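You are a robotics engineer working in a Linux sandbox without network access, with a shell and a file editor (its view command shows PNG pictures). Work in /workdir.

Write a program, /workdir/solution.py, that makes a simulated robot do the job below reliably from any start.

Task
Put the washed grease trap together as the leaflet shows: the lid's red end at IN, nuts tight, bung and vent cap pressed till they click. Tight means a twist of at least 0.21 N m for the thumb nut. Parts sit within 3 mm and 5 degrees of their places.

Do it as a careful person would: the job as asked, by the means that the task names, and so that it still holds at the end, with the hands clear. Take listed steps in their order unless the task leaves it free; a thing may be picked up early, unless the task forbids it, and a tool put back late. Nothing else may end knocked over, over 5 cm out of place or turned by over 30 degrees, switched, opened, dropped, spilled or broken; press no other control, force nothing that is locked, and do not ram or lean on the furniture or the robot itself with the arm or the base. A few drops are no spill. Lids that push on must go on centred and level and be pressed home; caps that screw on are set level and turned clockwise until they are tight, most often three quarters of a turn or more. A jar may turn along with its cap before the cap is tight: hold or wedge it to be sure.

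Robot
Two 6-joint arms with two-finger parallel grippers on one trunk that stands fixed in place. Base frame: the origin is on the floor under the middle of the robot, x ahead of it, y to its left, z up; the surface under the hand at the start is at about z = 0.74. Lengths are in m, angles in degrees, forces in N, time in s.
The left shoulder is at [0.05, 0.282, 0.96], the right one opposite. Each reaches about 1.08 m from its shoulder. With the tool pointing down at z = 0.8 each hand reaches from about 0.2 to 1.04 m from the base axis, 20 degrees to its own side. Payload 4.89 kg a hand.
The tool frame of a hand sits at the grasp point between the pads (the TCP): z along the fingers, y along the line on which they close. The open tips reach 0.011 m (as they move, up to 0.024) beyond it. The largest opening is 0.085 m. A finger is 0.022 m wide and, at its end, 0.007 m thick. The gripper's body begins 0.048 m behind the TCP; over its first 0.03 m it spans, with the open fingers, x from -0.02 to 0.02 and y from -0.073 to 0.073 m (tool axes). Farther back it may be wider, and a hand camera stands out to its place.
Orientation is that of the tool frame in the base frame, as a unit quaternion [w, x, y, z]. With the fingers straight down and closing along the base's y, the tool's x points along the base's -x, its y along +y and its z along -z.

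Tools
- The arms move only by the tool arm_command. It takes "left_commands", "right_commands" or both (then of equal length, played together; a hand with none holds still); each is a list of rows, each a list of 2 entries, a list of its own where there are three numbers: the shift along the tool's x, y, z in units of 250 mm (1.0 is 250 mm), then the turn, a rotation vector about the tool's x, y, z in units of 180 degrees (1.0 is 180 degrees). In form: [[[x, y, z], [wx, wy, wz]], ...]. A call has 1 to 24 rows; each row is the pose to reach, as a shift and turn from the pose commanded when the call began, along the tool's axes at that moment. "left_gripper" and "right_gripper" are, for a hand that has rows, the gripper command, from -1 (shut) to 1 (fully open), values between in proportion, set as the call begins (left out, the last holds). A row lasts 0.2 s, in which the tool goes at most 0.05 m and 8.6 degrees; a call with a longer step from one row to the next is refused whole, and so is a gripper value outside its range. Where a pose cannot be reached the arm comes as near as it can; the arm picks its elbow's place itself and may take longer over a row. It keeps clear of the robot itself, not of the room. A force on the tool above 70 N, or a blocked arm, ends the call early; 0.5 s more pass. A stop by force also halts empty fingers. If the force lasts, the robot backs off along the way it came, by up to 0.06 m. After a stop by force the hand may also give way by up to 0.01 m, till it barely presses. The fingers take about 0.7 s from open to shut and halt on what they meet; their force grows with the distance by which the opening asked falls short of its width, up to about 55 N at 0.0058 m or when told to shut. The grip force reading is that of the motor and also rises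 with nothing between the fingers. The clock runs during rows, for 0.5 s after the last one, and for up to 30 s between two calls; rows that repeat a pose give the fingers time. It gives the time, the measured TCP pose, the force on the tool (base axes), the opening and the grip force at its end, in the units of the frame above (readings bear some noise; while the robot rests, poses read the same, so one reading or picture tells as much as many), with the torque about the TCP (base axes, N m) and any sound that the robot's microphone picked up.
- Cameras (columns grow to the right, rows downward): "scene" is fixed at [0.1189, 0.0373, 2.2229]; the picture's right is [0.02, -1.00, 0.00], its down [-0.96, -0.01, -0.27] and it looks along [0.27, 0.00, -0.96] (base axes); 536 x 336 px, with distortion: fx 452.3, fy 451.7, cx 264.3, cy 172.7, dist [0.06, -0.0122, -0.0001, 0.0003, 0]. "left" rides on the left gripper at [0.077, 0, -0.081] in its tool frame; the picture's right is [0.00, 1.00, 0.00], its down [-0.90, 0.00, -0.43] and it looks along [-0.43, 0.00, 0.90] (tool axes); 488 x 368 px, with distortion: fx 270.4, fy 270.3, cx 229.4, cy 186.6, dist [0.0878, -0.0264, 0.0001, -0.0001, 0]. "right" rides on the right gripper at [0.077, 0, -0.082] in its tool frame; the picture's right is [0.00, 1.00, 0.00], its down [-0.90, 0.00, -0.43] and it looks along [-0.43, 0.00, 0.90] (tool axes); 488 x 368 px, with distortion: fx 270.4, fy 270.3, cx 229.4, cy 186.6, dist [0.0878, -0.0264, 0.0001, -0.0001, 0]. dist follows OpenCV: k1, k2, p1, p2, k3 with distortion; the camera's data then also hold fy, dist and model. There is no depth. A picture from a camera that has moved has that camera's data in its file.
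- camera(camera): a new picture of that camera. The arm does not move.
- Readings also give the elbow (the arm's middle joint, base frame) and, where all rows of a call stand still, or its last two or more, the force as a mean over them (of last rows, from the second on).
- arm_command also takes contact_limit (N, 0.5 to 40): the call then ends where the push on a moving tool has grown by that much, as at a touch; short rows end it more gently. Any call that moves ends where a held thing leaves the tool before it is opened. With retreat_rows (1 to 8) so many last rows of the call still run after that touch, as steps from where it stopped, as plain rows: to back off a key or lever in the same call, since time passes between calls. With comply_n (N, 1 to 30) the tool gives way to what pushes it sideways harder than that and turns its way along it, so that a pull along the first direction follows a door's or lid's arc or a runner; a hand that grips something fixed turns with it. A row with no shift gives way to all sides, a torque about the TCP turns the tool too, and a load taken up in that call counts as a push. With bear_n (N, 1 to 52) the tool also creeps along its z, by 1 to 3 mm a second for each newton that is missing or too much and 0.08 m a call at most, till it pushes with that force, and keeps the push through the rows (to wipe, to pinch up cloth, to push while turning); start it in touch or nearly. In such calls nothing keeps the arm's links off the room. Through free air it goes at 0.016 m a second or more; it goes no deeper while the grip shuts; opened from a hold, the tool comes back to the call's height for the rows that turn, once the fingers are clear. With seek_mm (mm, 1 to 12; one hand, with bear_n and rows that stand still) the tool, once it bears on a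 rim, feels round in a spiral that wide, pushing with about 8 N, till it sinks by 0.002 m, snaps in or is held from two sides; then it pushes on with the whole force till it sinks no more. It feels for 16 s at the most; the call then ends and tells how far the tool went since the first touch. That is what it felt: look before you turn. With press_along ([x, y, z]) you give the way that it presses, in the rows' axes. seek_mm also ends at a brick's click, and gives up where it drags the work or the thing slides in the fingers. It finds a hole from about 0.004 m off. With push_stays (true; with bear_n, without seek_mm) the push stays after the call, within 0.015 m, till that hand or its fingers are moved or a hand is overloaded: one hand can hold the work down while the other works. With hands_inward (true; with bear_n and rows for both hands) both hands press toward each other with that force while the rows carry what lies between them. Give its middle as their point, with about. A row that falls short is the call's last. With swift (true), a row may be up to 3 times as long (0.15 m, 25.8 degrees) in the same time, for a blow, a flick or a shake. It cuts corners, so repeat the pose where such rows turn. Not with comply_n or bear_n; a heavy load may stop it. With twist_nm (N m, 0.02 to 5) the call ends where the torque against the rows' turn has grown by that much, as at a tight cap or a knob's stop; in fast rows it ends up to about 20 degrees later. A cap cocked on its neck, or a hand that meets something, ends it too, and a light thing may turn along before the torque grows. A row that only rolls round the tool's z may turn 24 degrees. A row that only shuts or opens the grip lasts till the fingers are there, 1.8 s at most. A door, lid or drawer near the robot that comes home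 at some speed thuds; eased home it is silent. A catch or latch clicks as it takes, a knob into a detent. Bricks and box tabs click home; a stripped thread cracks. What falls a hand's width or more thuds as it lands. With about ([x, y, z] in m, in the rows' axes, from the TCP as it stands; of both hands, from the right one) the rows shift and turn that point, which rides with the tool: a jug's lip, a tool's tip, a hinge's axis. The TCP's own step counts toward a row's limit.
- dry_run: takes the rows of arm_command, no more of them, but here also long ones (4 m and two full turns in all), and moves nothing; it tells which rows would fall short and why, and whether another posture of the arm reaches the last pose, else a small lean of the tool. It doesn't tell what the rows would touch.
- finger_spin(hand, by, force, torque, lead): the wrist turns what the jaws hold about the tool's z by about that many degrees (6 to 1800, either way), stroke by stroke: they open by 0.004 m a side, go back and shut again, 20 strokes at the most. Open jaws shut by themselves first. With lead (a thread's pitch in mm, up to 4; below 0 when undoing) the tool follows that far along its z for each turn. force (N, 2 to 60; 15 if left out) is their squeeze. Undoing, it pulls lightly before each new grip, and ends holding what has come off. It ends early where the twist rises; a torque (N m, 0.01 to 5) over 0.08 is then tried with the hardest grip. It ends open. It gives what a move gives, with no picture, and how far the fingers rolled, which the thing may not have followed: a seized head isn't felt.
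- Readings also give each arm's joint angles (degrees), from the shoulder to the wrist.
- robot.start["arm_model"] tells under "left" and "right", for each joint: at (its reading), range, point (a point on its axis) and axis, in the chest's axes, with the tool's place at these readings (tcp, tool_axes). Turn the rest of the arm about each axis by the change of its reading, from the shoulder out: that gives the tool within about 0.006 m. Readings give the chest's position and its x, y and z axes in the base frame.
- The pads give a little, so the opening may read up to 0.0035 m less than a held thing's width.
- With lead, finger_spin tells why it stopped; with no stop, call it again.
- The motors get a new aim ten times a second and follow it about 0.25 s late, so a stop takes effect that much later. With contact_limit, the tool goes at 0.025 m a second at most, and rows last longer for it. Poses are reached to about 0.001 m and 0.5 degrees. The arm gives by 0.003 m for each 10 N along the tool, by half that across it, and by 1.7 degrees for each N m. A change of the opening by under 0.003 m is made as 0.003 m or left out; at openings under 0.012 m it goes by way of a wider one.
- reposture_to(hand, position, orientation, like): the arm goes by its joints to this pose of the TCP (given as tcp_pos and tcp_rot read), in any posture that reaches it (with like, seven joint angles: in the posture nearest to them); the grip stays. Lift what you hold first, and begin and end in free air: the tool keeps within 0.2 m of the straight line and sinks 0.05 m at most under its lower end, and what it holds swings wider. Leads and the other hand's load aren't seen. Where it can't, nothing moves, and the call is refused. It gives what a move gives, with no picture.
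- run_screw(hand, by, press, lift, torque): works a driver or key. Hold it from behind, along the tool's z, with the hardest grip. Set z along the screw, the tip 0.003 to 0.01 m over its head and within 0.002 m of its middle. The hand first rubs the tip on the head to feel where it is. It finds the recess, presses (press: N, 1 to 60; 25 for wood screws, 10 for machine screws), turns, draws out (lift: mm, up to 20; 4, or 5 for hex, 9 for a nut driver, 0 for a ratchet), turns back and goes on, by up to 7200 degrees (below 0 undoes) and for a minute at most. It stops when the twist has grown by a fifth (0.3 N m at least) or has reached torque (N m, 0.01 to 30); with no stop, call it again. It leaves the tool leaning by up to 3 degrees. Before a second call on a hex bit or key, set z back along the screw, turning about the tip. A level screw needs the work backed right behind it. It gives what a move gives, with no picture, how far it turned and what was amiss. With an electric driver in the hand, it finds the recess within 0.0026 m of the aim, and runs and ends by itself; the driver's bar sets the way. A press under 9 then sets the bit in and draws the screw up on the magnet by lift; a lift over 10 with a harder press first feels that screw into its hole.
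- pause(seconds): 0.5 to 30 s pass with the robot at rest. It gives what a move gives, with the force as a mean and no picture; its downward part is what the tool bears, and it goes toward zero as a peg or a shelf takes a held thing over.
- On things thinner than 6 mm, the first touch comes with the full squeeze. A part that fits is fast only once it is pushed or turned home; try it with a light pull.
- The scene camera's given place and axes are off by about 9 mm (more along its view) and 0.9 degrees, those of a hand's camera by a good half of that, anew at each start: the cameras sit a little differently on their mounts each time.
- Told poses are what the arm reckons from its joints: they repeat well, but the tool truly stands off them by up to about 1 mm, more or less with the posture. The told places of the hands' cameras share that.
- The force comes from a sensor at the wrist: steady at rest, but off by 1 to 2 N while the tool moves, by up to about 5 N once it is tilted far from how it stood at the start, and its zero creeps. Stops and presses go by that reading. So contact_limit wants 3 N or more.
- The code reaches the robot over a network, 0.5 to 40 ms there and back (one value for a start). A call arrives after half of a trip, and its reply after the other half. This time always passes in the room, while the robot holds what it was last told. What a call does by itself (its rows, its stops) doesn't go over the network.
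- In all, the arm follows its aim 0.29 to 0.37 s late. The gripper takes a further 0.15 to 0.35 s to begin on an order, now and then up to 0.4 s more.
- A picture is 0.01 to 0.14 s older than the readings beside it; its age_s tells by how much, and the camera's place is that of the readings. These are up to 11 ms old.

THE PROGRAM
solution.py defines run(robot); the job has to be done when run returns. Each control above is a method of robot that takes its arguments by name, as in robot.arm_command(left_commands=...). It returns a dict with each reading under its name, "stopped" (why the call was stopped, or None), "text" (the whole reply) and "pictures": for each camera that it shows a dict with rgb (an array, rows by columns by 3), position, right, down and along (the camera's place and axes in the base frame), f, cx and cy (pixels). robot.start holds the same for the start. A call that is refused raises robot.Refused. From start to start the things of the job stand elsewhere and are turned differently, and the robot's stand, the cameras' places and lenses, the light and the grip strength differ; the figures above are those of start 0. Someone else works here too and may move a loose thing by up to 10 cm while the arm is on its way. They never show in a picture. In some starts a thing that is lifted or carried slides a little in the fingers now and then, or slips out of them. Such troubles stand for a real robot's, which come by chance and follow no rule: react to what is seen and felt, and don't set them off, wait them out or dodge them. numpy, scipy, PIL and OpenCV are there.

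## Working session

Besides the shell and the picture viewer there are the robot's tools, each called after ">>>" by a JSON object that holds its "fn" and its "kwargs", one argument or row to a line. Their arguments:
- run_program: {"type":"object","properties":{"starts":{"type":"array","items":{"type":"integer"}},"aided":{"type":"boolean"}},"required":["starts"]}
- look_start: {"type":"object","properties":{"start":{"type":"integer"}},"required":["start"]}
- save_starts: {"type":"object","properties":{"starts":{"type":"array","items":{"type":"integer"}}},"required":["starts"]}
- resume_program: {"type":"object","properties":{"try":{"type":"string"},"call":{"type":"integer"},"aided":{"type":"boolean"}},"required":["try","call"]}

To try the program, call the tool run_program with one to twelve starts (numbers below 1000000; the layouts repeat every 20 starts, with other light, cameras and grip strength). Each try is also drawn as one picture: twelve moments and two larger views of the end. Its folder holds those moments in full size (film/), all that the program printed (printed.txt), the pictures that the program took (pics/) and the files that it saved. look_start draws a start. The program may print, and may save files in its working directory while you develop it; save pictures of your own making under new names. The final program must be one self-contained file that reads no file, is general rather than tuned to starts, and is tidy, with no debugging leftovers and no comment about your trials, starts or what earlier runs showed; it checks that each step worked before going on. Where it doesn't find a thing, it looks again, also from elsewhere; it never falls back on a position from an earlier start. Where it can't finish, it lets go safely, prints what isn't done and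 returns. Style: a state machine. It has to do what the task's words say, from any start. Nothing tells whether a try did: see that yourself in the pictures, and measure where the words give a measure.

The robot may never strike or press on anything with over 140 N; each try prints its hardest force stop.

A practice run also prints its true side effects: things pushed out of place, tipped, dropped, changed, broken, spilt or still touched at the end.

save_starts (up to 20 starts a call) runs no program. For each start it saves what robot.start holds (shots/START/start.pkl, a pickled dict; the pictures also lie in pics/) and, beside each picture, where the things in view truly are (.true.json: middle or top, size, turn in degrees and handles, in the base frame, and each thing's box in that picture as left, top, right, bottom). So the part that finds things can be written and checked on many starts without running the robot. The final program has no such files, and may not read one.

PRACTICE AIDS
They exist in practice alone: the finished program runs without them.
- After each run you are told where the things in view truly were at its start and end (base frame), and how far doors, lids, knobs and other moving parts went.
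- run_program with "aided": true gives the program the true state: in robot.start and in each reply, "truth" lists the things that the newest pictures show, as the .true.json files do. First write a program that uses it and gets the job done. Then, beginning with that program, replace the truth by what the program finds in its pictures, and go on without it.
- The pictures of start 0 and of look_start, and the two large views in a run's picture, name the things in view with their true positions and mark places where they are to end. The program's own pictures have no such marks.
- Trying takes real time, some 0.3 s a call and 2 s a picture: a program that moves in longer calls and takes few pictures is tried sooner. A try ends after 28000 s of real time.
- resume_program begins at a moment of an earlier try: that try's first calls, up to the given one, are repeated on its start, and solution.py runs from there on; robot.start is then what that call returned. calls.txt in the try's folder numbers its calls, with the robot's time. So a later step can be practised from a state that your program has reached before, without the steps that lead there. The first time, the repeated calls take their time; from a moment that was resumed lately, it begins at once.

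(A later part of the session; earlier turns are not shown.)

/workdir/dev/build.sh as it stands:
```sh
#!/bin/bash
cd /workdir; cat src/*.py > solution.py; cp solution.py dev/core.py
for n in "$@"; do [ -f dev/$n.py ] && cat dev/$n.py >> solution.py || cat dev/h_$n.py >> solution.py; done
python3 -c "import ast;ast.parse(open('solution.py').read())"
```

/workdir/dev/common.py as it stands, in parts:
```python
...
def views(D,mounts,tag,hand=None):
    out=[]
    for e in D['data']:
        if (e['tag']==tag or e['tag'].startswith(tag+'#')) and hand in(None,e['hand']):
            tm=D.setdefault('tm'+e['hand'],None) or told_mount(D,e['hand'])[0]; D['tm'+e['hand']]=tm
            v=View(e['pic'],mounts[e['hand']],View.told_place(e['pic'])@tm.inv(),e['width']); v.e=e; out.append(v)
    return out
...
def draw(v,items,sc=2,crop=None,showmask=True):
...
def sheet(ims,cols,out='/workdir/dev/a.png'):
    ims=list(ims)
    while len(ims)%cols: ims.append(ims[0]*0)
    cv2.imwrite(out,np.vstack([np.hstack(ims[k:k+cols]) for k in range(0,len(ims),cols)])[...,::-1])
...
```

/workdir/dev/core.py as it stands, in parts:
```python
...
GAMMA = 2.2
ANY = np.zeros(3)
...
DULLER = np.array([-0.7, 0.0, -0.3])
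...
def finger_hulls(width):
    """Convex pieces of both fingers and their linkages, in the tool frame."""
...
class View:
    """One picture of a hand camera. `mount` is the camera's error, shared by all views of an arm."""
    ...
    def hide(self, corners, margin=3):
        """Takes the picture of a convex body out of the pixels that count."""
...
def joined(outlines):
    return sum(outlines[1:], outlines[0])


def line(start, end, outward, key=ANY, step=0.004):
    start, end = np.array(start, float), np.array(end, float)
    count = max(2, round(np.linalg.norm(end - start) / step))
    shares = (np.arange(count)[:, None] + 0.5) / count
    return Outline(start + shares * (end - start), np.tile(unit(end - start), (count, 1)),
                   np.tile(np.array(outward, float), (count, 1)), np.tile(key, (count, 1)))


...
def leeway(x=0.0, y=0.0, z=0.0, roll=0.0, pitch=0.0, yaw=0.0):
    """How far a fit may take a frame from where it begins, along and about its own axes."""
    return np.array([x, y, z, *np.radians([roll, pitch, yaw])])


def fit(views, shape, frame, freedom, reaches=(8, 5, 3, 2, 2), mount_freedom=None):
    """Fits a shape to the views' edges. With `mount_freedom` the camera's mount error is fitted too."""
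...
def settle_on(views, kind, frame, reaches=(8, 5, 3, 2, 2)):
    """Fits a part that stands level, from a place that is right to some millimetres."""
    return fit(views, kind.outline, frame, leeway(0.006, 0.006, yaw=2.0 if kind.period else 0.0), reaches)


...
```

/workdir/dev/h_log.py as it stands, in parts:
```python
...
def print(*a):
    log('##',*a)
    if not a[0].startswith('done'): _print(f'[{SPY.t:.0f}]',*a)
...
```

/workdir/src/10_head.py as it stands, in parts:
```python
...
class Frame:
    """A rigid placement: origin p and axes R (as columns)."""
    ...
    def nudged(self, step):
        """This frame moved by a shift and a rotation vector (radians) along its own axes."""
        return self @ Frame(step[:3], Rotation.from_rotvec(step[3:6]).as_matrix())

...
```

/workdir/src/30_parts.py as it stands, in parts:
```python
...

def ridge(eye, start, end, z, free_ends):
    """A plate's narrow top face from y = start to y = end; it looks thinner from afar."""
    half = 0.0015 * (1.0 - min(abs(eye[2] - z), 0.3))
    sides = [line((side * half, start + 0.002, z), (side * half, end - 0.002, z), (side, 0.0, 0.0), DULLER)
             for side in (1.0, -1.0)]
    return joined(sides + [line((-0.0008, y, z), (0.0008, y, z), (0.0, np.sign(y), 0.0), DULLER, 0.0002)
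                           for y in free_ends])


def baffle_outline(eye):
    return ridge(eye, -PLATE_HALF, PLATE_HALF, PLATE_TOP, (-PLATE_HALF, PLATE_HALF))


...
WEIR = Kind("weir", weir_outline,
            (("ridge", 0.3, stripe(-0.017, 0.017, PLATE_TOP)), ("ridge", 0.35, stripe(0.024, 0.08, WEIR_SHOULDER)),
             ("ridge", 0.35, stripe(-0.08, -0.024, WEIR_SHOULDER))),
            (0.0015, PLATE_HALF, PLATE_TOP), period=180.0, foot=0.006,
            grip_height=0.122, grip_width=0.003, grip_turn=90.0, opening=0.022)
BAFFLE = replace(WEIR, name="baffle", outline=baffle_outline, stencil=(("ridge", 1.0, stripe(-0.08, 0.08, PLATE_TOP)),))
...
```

View /workdir/runs/011_start0/film.png

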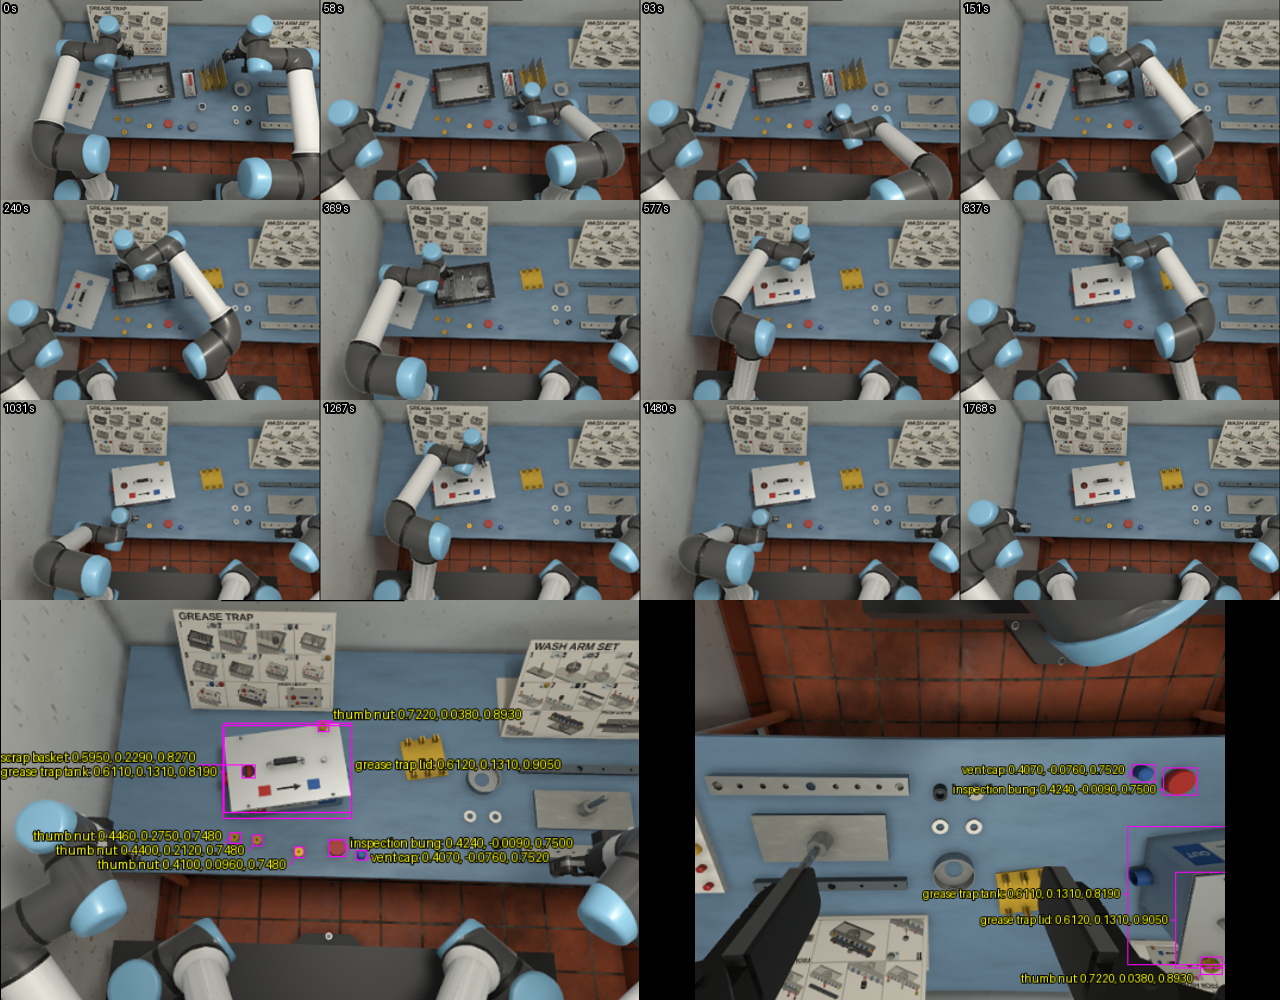

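```bash
cd /workdir && sed -n 1,100p runs/011_start0/log.txt | cut -c1-200; ls -la runs/011_start0 runs/010_start100 runs/010_start260 | head -50
```

```text
[0] find_tank 
[18]    mount [-2.6 -2.7 -0.9 -0.5 -0.4  0.3] [610.1 131.3 740. ] -80.5
[35]    mount [ 4.7 -0.8  2.1  0.6  0.4  0.1] [611.2 129.9 740. ] -80.4
[47]    stock [('lid', 562, 473), ('baske', 657, -123), ('rack', 697, -293), ('bung', 425, -10), ('hood', 409, -140), ('stand', 517, -189), ('thumb', 441, 214), ('thumb', 371, 230), ('vent ', 408, -77
[47] next_step 
[47] approach standpipe on the outlet stub
[47]    plan right yaw 15 pitch 0.0 cost 6
[51]    fit pipe 0.98/116 d=[-0.5 -0.1  0. ] 0.0 err [-1.1 -0.6 -0. ]
[51] grip 
[55]    feel False [ 298.8 -147.1   57.9] F=[-0.2  0.2 -0.1] T=[-5.4 -2.1  0. ]
[56]    fit pipe 0.77/116 d=[-0.4 -0.2  0. ] 0.0 err [-0.6 -0.6 -0. ]
[58] carry 
[66]    fit pipe 0.80/73 d=[ 0.3 -0.9 -0.4] 0.0 err [-0.  -0.8  0.6]
[66]    fit gasket 0.98/86 d=[0.1 0.3 0. ] -0.1 err [ 1.4 -1.3  0. ] -0.5
[66] insert 
[69]    reached [-0.1 -0.3  0.1]
[70]    feel False [ 95.1  -0.9 110. ] F=[-2.1 -0.4  2.1] T=[ 0.5 15.1  0. ]
[71]    feel True [ 94.7  -1.1 107.7] F=[-1.5  1.3 -1.7] T=[-4.6  2.8  0. ]
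[73]    bear 20.0 [ 94.3  -0.6 102.9] F=[-2.1 -3.6 17.3] T=[-17.9  14.2   1. ] 
[76] check 
[82]    feel True [ 94.9  -0.4 132.2] F=[-0.3  0.2  1. ] T=[-8.9  1.5  0. ]
[85]    bear 25.0 [ 94.6  -0.  121.6] F=[-0.1 -2.6 18.3] T=[-23.8   9.1   1. ] 
[86] ## done: standpipe on the outlet stub
[86] next_step 
[86] approach hood on the standpipe
[86]    plan right yaw 45 pitch 0.0 cost 7
[92]    fit hood 0.79/64 d=[ 1.7 -1.5  0. ] 0.0 err [ 0.6 -1.3  0. ]
[92] grip 
[96]    feel False [ 234.5 -243.4   40.2] F=[-0.3 -0.4  0. ] T=[ 4.3 -4.8  0. ]
[97]    fit hood 0.77/64 d=[ 0.1 -0.   0. ] 0.0 err [ 0.6 -1.4  0. ]
[99] carry 
[106]    fit hood 0.85/39 d=[ 0.9 -0.6 -0.2] 0.0 err [ 0.2 -0.5  0.2]
[106]    fit gasket 0.99/80 d=[-0.   0.1  0. ] 0.0 err [ 1.4 -1.5  0. ] -0.5
[106] insert 
[111]    reached [-0.4  0.1  0.2]
[113]    feel False [ 96.   -0.9 123.1] F=[-0.  -0.6 -0.1] T=[ 9.4  1.5 -1. ]
[115]    feel True [95.9 -0.9 98.6] F=[0.1 0.4 1.4] T=[-1.3  4.3  0. ]
[117] check 
[126]    feel True [ 95.2   0.  130. ] F=[-0.  -0.2  1.1] T=[ 8.6  2.6 -1. ]
[127]    bear 5.0 [ 95.2  -0.1 130. ] F=[ 0.4 -1.7  6.4] T=[ 1.5 -3.3 -1. ] 
[128] ## done: hood on the standpipe
[128] next_step 
[128] approach weir in the middle slot
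[128]    plan right yaw 370 pitch 0.0 cost 5
[133]    fit weir 0.82/100 d=[ 0.3 -0.3  0. ] -0.0 err [-1.4 -0.3 -0. ] -0.5
[133] grip 
[137]    feel False [351.8  19.6 128.1] F=[-0.2  0.1  0.1] T=[-2.5 -2.6  0. ]
[138]    fit weir 0.34/100 d=[-1. -0.  0.] -1.7 err [-1.4 -1.3 -0. ] -2.2
[140] carry 
[146]    fit weir 0.65/34 d=[-1.4 -0.3  0. ] 0.0 err [-1.2 -0.8 -0.3] -0.6
[146]    fit gasket 0.97/151 d=[-0.1 -0.   0. ] 0.1 err [-1.4 -1.3 -0. ] -0.4
[146] insert 
[152]    reached [ 0.5 -0.5 -0.2]
[154]    feel False [ -0.3  -0.5 228.7] F=[ 0.4  0.  -1.6] T=[ 1.  -6.2 -4. ]
[160]    feel True [ -0.7   0.6 126.1] F=[ 0.3 -1.3  1.2] T=[16.3  0.3 -1. ]
[162] check 
[167]    feel True [  0.   -0.1 157.9] F=[ 0.1 -0.3  1. ] T=[ 7.2  0.8 -2. ]
[168]    bear 5.0 [ -0.3  -0.2 157.9] F=[ 0.5 -0.9  5.6] T=[-5.1  5.9 -3. ] 
[169] ## done: weir in the middle slot
[169] next_step 
[169] approach baffle in the slot towards OUT
[169]    plan right yaw 370 pitch 0.0 cost 8
[175]    fit baffle 0.76/94 d=[ 0.1 -0.   0. ] 0.0 err [-1.2 -2.8 -0. ] -0.5 tilt 2
[175] grip 
[179]    feel False [396.7  18.6 128.4] F=[-0.  -0.6  0. ] T=[ 7.7 -2.3  1. ]
[180]    fit baffle 0.45/64 d=[ 0.  -0.3  0. ] -0.4 err [-1.4 -2.7 -0. ] -0.8 tilt 2
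[181] carry 
[188]    fit baffle 0.36/30 d=[0.2 0.  0. ] 0.0 err [-0.4  1.  -0. ] 0.4
[188]    fit gasket 0.91/151 d=[ 0.2 -0.1  0. ] 0.0 err [-1.3 -1.5 -0. ] -0.3
[188] insert 
[194]    reached [ 0.7  0.4 -0.3]
[195]    feel True [ 45.7   0.7 263.9] F=[ 0.1 -0.3 -1.5] T=[ 6.3  1.  -1. ]
[197]    bear 4.0 [ 45.5   0.  263.3] F=[ 0.1 -1.   2.3] T=[22.7 -3.9 -2. ] 
[203]    reached [ 0.4  0.7 -0.5]
[205]    feel False [ 45.5  -0.8 229.5] F=[-0.6 -0.3 -1.8] T=[ 6.1 -0.   3. ]
[210]    feel True [ 44.8  -1.3 126.6] F=[-3.8  1.  -2.7] T=[1.8 4.8 2. ]
[214] check 
[218]    feel True [ 46.3   0.2 158. ] F=[-0.3  0.2  0.9] T=[ 0.3 -4.1  0. ]
[220]    bear 5.0 [ 46.    0.1 158. ] F=[-0.  -0.8  5.9] T=[-5.3 -1.1 -1. ] 
[220] ## done: baffle in the slot towards OUT
[220] next_step 
[220] approach baffle in the slot towards IN
[220]    plan right yaw 369 pitch 0.0 cost 5
[225]    fit baffle 0.74/94 d=[ 0.3 -2.7  0. ] -0.1 err [-3.7 -0.8  0. ] 0.4
[225] grip 
[230]    feel False [436.2  20.9 128.5] F=[-0.3 -0.2  0.6] T=[ 4.3 -4.8 -1. ]
[231]    fit baffle 0.58/66 d=[-0.   0.4  0. ] -0.1 err [-3.3 -0.8  0. ] 0.2
[232] carry 
[240]    fit baffle 0.63/30 d=[-0.9  0.   0. ] 0.0 err [-3.7 -0.9 -0.2] 0.4
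[240]    fit gasket 0.92/138 d=[-0.5 -0.1  0. ] -0.1 err [-1.2 -1.   0. ] -0.5
[240] insert 
[246]    reached [ 0.5 -0.7  0.1]
[247]    feel True [-45.1   0.2 264.4] F=[ 0.2 -0.1 -2.4] T=[3.5 2.5 0. ]
[249]    bear 4.0 [-44.7   0.3 264. ] F=[-0.3  1.2  2.2] T=[-17.8   3.   -4. ] 
[255]    reached [0.  0.5 0.3]
[256]    feel True [-46.1  -0.2 263.2] F=[ 0.3 -0.2 -2.3] T=[ 4.8  4.3 -1. ]
[258]    bear 4.0 [-45.8   1.  261.9] F=[0.2 0.6 2.7] T=[-17.8   3.   -1. ] 
[264]    reached [ 0.  -0.4 -0. ]
[266]    feel True [-44.9   1.4 262.4] F=[-0.  -0.1 -2.5] T=[-1.2 -0.8 -1. ]
[267]    bear 4.0 [-44.3   2.2 261.4] F=[-0.2  0.7  2.4] T=[-39.6  -0.4  -1. ] 
runs/010_start100:
total 11148
drwxr-xr-x  4 agent agent    4096 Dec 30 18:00 .
drwxr-xr-x 34 agent agent    4096 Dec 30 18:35 ..
-rw-r--r--  1 agent agent    1639 Jan  1  1970 calls.txt
-rw-r--r--  1 agent agent 9750327 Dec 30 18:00 data.pkl
drwxr-xr-x  2 agent agent    4096 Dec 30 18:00 film
-rw-r--r--  1 agent agent 1609542 Jan  1  1970 film.png
drwxr-xr-x  2 agent agent    4096 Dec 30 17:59 pics
-rw-r--r--  1 agent agent     163 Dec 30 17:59 printed.txt
-rw-r--r--  1 agent agent   28514 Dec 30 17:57 solution.py

runs/010_start260:
total 11116
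drwxr-xr-x  4 agent agent    4096 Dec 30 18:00 .
drwxr-xr-x 34 agent agent    4096 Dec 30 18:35 ..
-rw-r--r--  1 agent agent    1689 Jan  1  1970 calls.txt
-rw-r--r--  1 agent agent 9751156 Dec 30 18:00 data.pkl
drwxr-xr-x  2 agent agent    4096 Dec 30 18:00 film
-rw-r--r--  1 agent agent 1575628 Jan  1  1970 film.png
drwxr-xr-x  2 agent agent    4096 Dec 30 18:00 pics
-rw-r--r--  1 agent agent     161 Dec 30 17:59 printed.txt
-rw-r--r--  1 agent agent   28514 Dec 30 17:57 solution.py

runs/011_start0:
total 46000
drwxr-xr-x  4 agent agent     4096 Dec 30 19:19 .
drwxr-xr-x 34 agent agent     4096 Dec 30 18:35 ..
-rw-r--r--  1 agent agent    27925 Jan  1  1970 calls.txt
drwxr-xr-x  2 agent agent     4096 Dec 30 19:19 film
-rw-r--r--  1 agent agent  1497233 Jan  1  1970 film.png
-rw-r--r--  1 agent agent    34228 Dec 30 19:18 log.txt
drwxr-xr-x  2 agent agent     4096 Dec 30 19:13 pics
-rw-r--r--  1 agent agent      504 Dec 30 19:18 printed.txt
-rw-r--r--  1 agent agent    69889 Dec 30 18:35 solution.py
-rw-r--r--  1 agent agent 45441284 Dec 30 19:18 views.pkl
```

```bash
cd /workdir/dev && cat >> common.py <<'EOF'
def load(run):
    out=[]
    for d in pickle.load(open(f'/workdir/runs/{run}/views.pkl','rb')):
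        v=View.__new__(View); v.__dict__.update(d)
        v.light=((d['light'].astype(np.float32))/255)**GAMMA
        v.told=Frame(*d['told']); v.tool=Frame(*d['tool']); out.append(v)
    return out
def fits_of(v): return [(globals()[n],Frame(p,R)) for n,p,R in getattr(v,'fits',[])]
EOF
cat > s1.py <<'EOF'
from common import *
V=load('011_start0')
sel=[v for v in V if 128<v.t<245]
print([(round(v.t),v.state) for v in sel])
sheet([draw(v,fits_of(v)[:1],sc=1) for v in sel],3)
EOF
python3 s1.py; cat ../runs/010_start20/printed.txt ../runs/010_start120/printed.txt ../runs/009_start20/printed.txt | cut -c1-200 | head -30
```

```text
[(133, 'approach'), (138, 'grip'), (146, 'carry'), (175, 'approach'), (180, 'grip'), (188, 'carry'), (225, 'approach'), (231, 'grip'), (240, 'carry')]
vent cap t 13.1 g 63.6; standpipe t 40.7 g 61.9; pipe hood t 64.1 g 62.7; weir plate t 88.0 g 59.0; SLID weir plate carried [-0.  -0.2  4.7] tilt 0 yaw 0.0 w 0.0027 t 98.2
scrap basket t 109.4 g 63.9; STOP scrap basket t 111.8 stopped in row 10 (right hand): the held thing left the tool; the comm thud above grasp [ -0.4  -0.1 131. ] w 0.0
   lies [  3. -10.   0.] tilt 0 dyaw -2.0
grease trap lid t 124.3 g 63.8; vent cap t 13.6 g 57.1; SLID vent cap high [ 0.1  0.3 -2. ] tilt 0 yaw -2.0 w 0.0256 t 17.2
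SLID vent cap carried [ 0.3 -0.1 -2.9] tilt 0 yaw -2.0 w 0.0256 t 22.2
standpipe t 40.3 g 56.1; STOP standpipe t 42.3 stopped in row 9 (right hand): the held thing left the tool; the comma None above grasp [ -0.8   0.5 118. ] w 0.0276
   lies [3. 6. 0.] tilt 0 dyaw 3.0
pipe hood t 50.7 g 56.5; weir plate t 73.7 g 52.1; scrap basket t 95.4 g 57.2; grease trap lid t 120.2 g 56.4; [11.4] STOP: [ 298.1 -149.2  266.2] w=0.0 g=46.3 F=[0.8 0.  0.6] T=[ 0. 12. -1.]  5 (righ
      standpipe [ 302.9 -147.8   23. ] yaw 85.0 tilt 91 [-4. 50.] in tool [ -0.7  -4.5 243.2]
..........
```

View /workdir/dev/a.png

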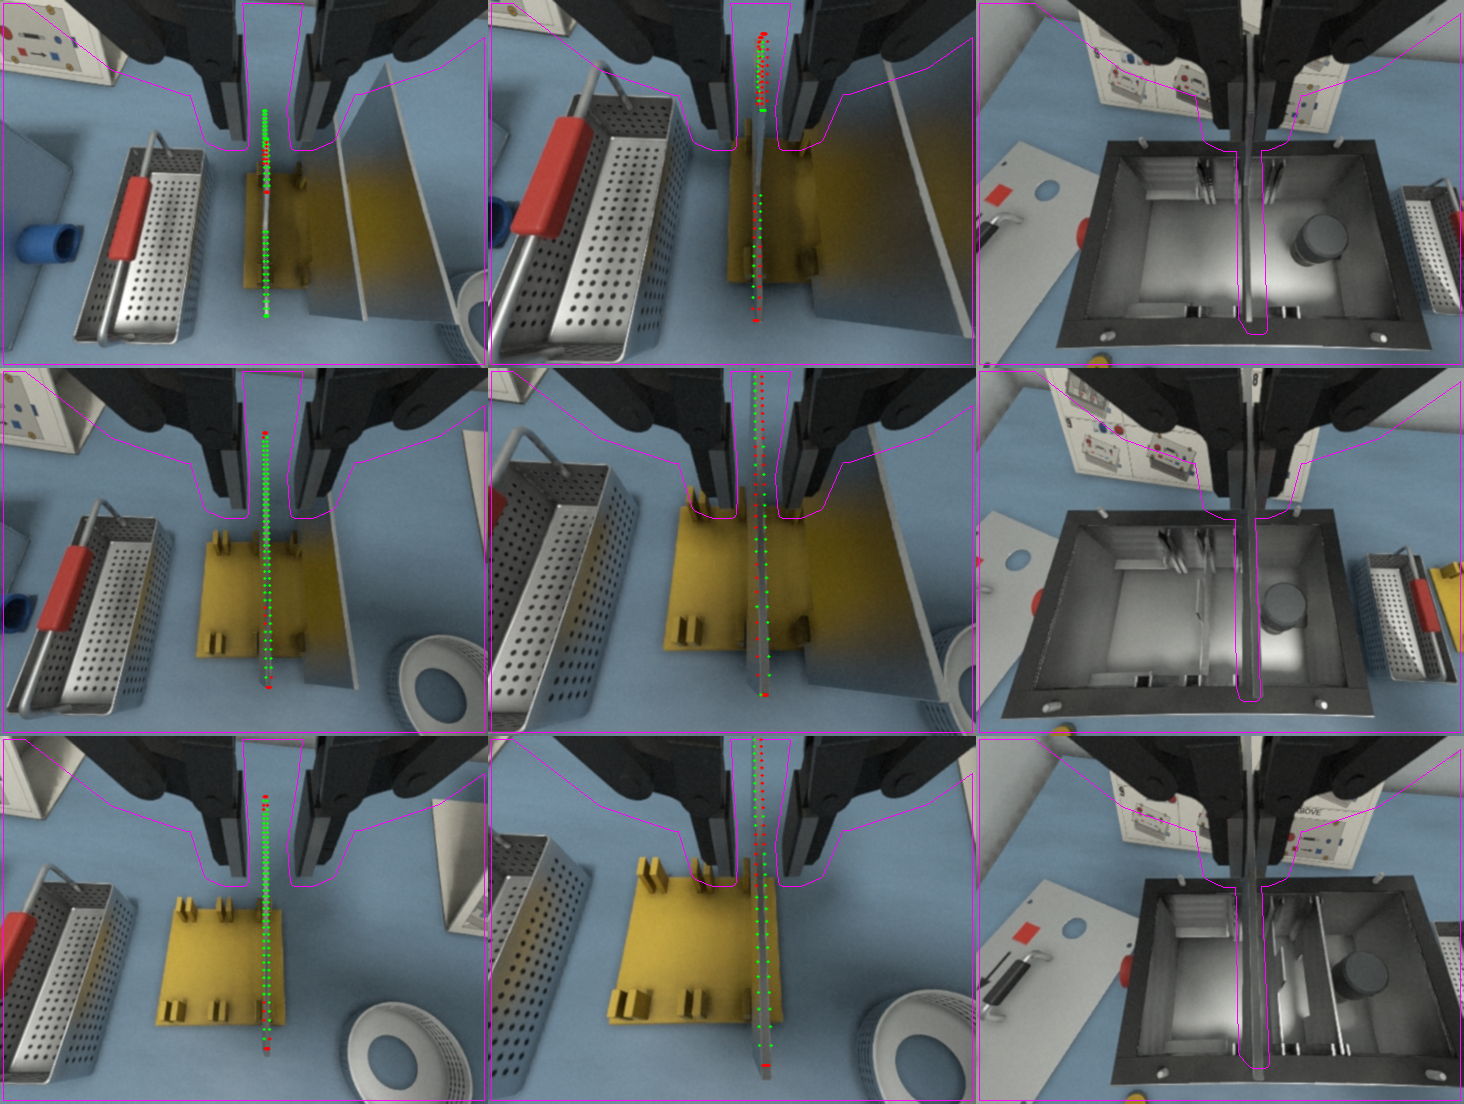

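```bash
cd /workdir && df -h . | tail -1; ls runs/011_start0/pics | head -8; ls runs/011_start0/pics | wc -l; du -sh runs/011_start0/pics; head -5 runs/011_start0/calls.txt
python3 - <<'EOF'
import re
p='/workdir/src/30_parts.py'; s=open(p).read()
old=s[s.index('def ridge('):s.index('def baffle_outline')]
new='''def ridge(eye, start, end, z, free_ends):
    """A plate's narrow top face from y = start to y = end. It looks thinner from afar, and from the
    side it is lighter than the plate's mirroring face."""
    half = 0.0015 * (1.0 - min(abs(eye[2] - z), 0.3))
    key = DULLER if abs(eye[0]) > 0.02 else ANY
    sides = [line((side * half, start + 0.002, z), (side * half, end - 0.002, z), (side, 0.0, 0.0), key)
             for side in (1.0, -1.0)]
    return joined(sides + [line((-0.0008, y, z), (0.0008, y, z), (0.0, np.sign(y), 0.0), key, 0.0002)
                           for y in free_ends])


'''
open(p,'w').write(s.replace(old,new))
EOF
dev/build.sh log; cd dev; cat > s2.py <<'EOF'
from common import *
V=load('011_start0')
sel=[v for v in V if 128<v.t<245]
ims=[]
for v in sel:
    shape,fr=fits_of(v)[0]; kind=WEIR if shape is weir_outline else BAFFLE
    c=[t for t in v.truth if t['name']==('weir plate' if kind is WEIR else 'baffle plate')]
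    t=min(c,key=lambda t:np.linalg.norm(fr((0,0,.065))-t['centre']))
    if v.state=='carry':
        v.free[3:-3,3:-3]=1
        for piece in finger_hulls(v.width): v.hide(v.tool(piece),3)
    res=[]
    for dy in(-.003,0,.003):
        f0=fr.nudged(np.array([0,dy,0,0,0,0]))
        r=fit([v],shape,f0,leeway(0.001,0.003),(14,9,6,4,3,2)) if v.state=='carry' else settle_on([v],kind,f0,(12,8,5,3,2))
        res.append((round(r.score,2),v.tool.R.T@(r.frame((0,0,.065))-t['centre'])*1e3))
    print(v.state,kind.name,res)
    ims.append(draw(v,[(shape,r.frame)],sc=2)[:,380:680])
sheet(ims,9)
EOF
python3 s2.py
```

```text
/dev/vda        252G  2.3G   79G   3% /
000_left.json
000_left.png
000_right.json
000_right.png
000_scene.json
000_scene.png
005_left.json
005_left.png
132
17M	runs/011_start0/pics
1 2.6 s arm_command
2 3.5 s arm_command
3 5.8 s arm_command
4 5.8 s camera
5 7.7 s arm_command
approach weir [(0.86, array([-1.29, -0.29, -0.  ])), (0.86, array([-1.28, -0.29, -0.  ])), (0.86, array([-1.28, -0.29, -0.  ]))]
grip weir [(0.4, array([-1.39, -1.21, -0.  ])), (0.4, array([-1.39, -1.21, -0.  ])), (0.41, array([-1.38, -1.24, -0.  ]))]
carry weir [(0.85, array([-1.22, -0.7 , -0.31])), (0.85, array([-1.22, -0.7 , -0.31])), (0.85, array([-1.21, -0.7 , -0.31]))]
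approach baffle [(0.92, array([-0.82, -2.76, -0.  ])), (0.92, array([-0.82, -2.76, -0.  ])), (0.92, array([-0.82, -2.76, -0.  ]))]
grip baffle [(0.55, array([-4.09, -2.67, -0.01])), (0.65, array([-1.03, -2.68, -0.  ])), (0.55, array([ 1.04, -2.65, -0.  ]))]
carry baffle [(0.5, array([-3.67,  1.51, -0.01])), (0.45, array([-1.22,  1.49, -0.01])), (0.67, array([ 2.58,  1.48, -0.01]))]
approach baffle [(0.89, array([-0.49, -0.82,  0.  ])), (0.89, array([-0.49, -0.82,  0.  ])), (0.89, array([-0.49, -0.82,  0.  ]))]
grip baffle [(0.65, array([-6.4 , -0.8 ,  0.01])), (0.67, array([-3.34, -0.85,  0.  ])), (0.83, array([-0.56, -0.79,  0.  ]))]
carry baffle [(0.67, array([-6.68, -0.88, -0.22])), (0.7, array([-4.24, -0.89, -0.22])), (0.88, array([-0.31, -0.91, -0.23]))]
```

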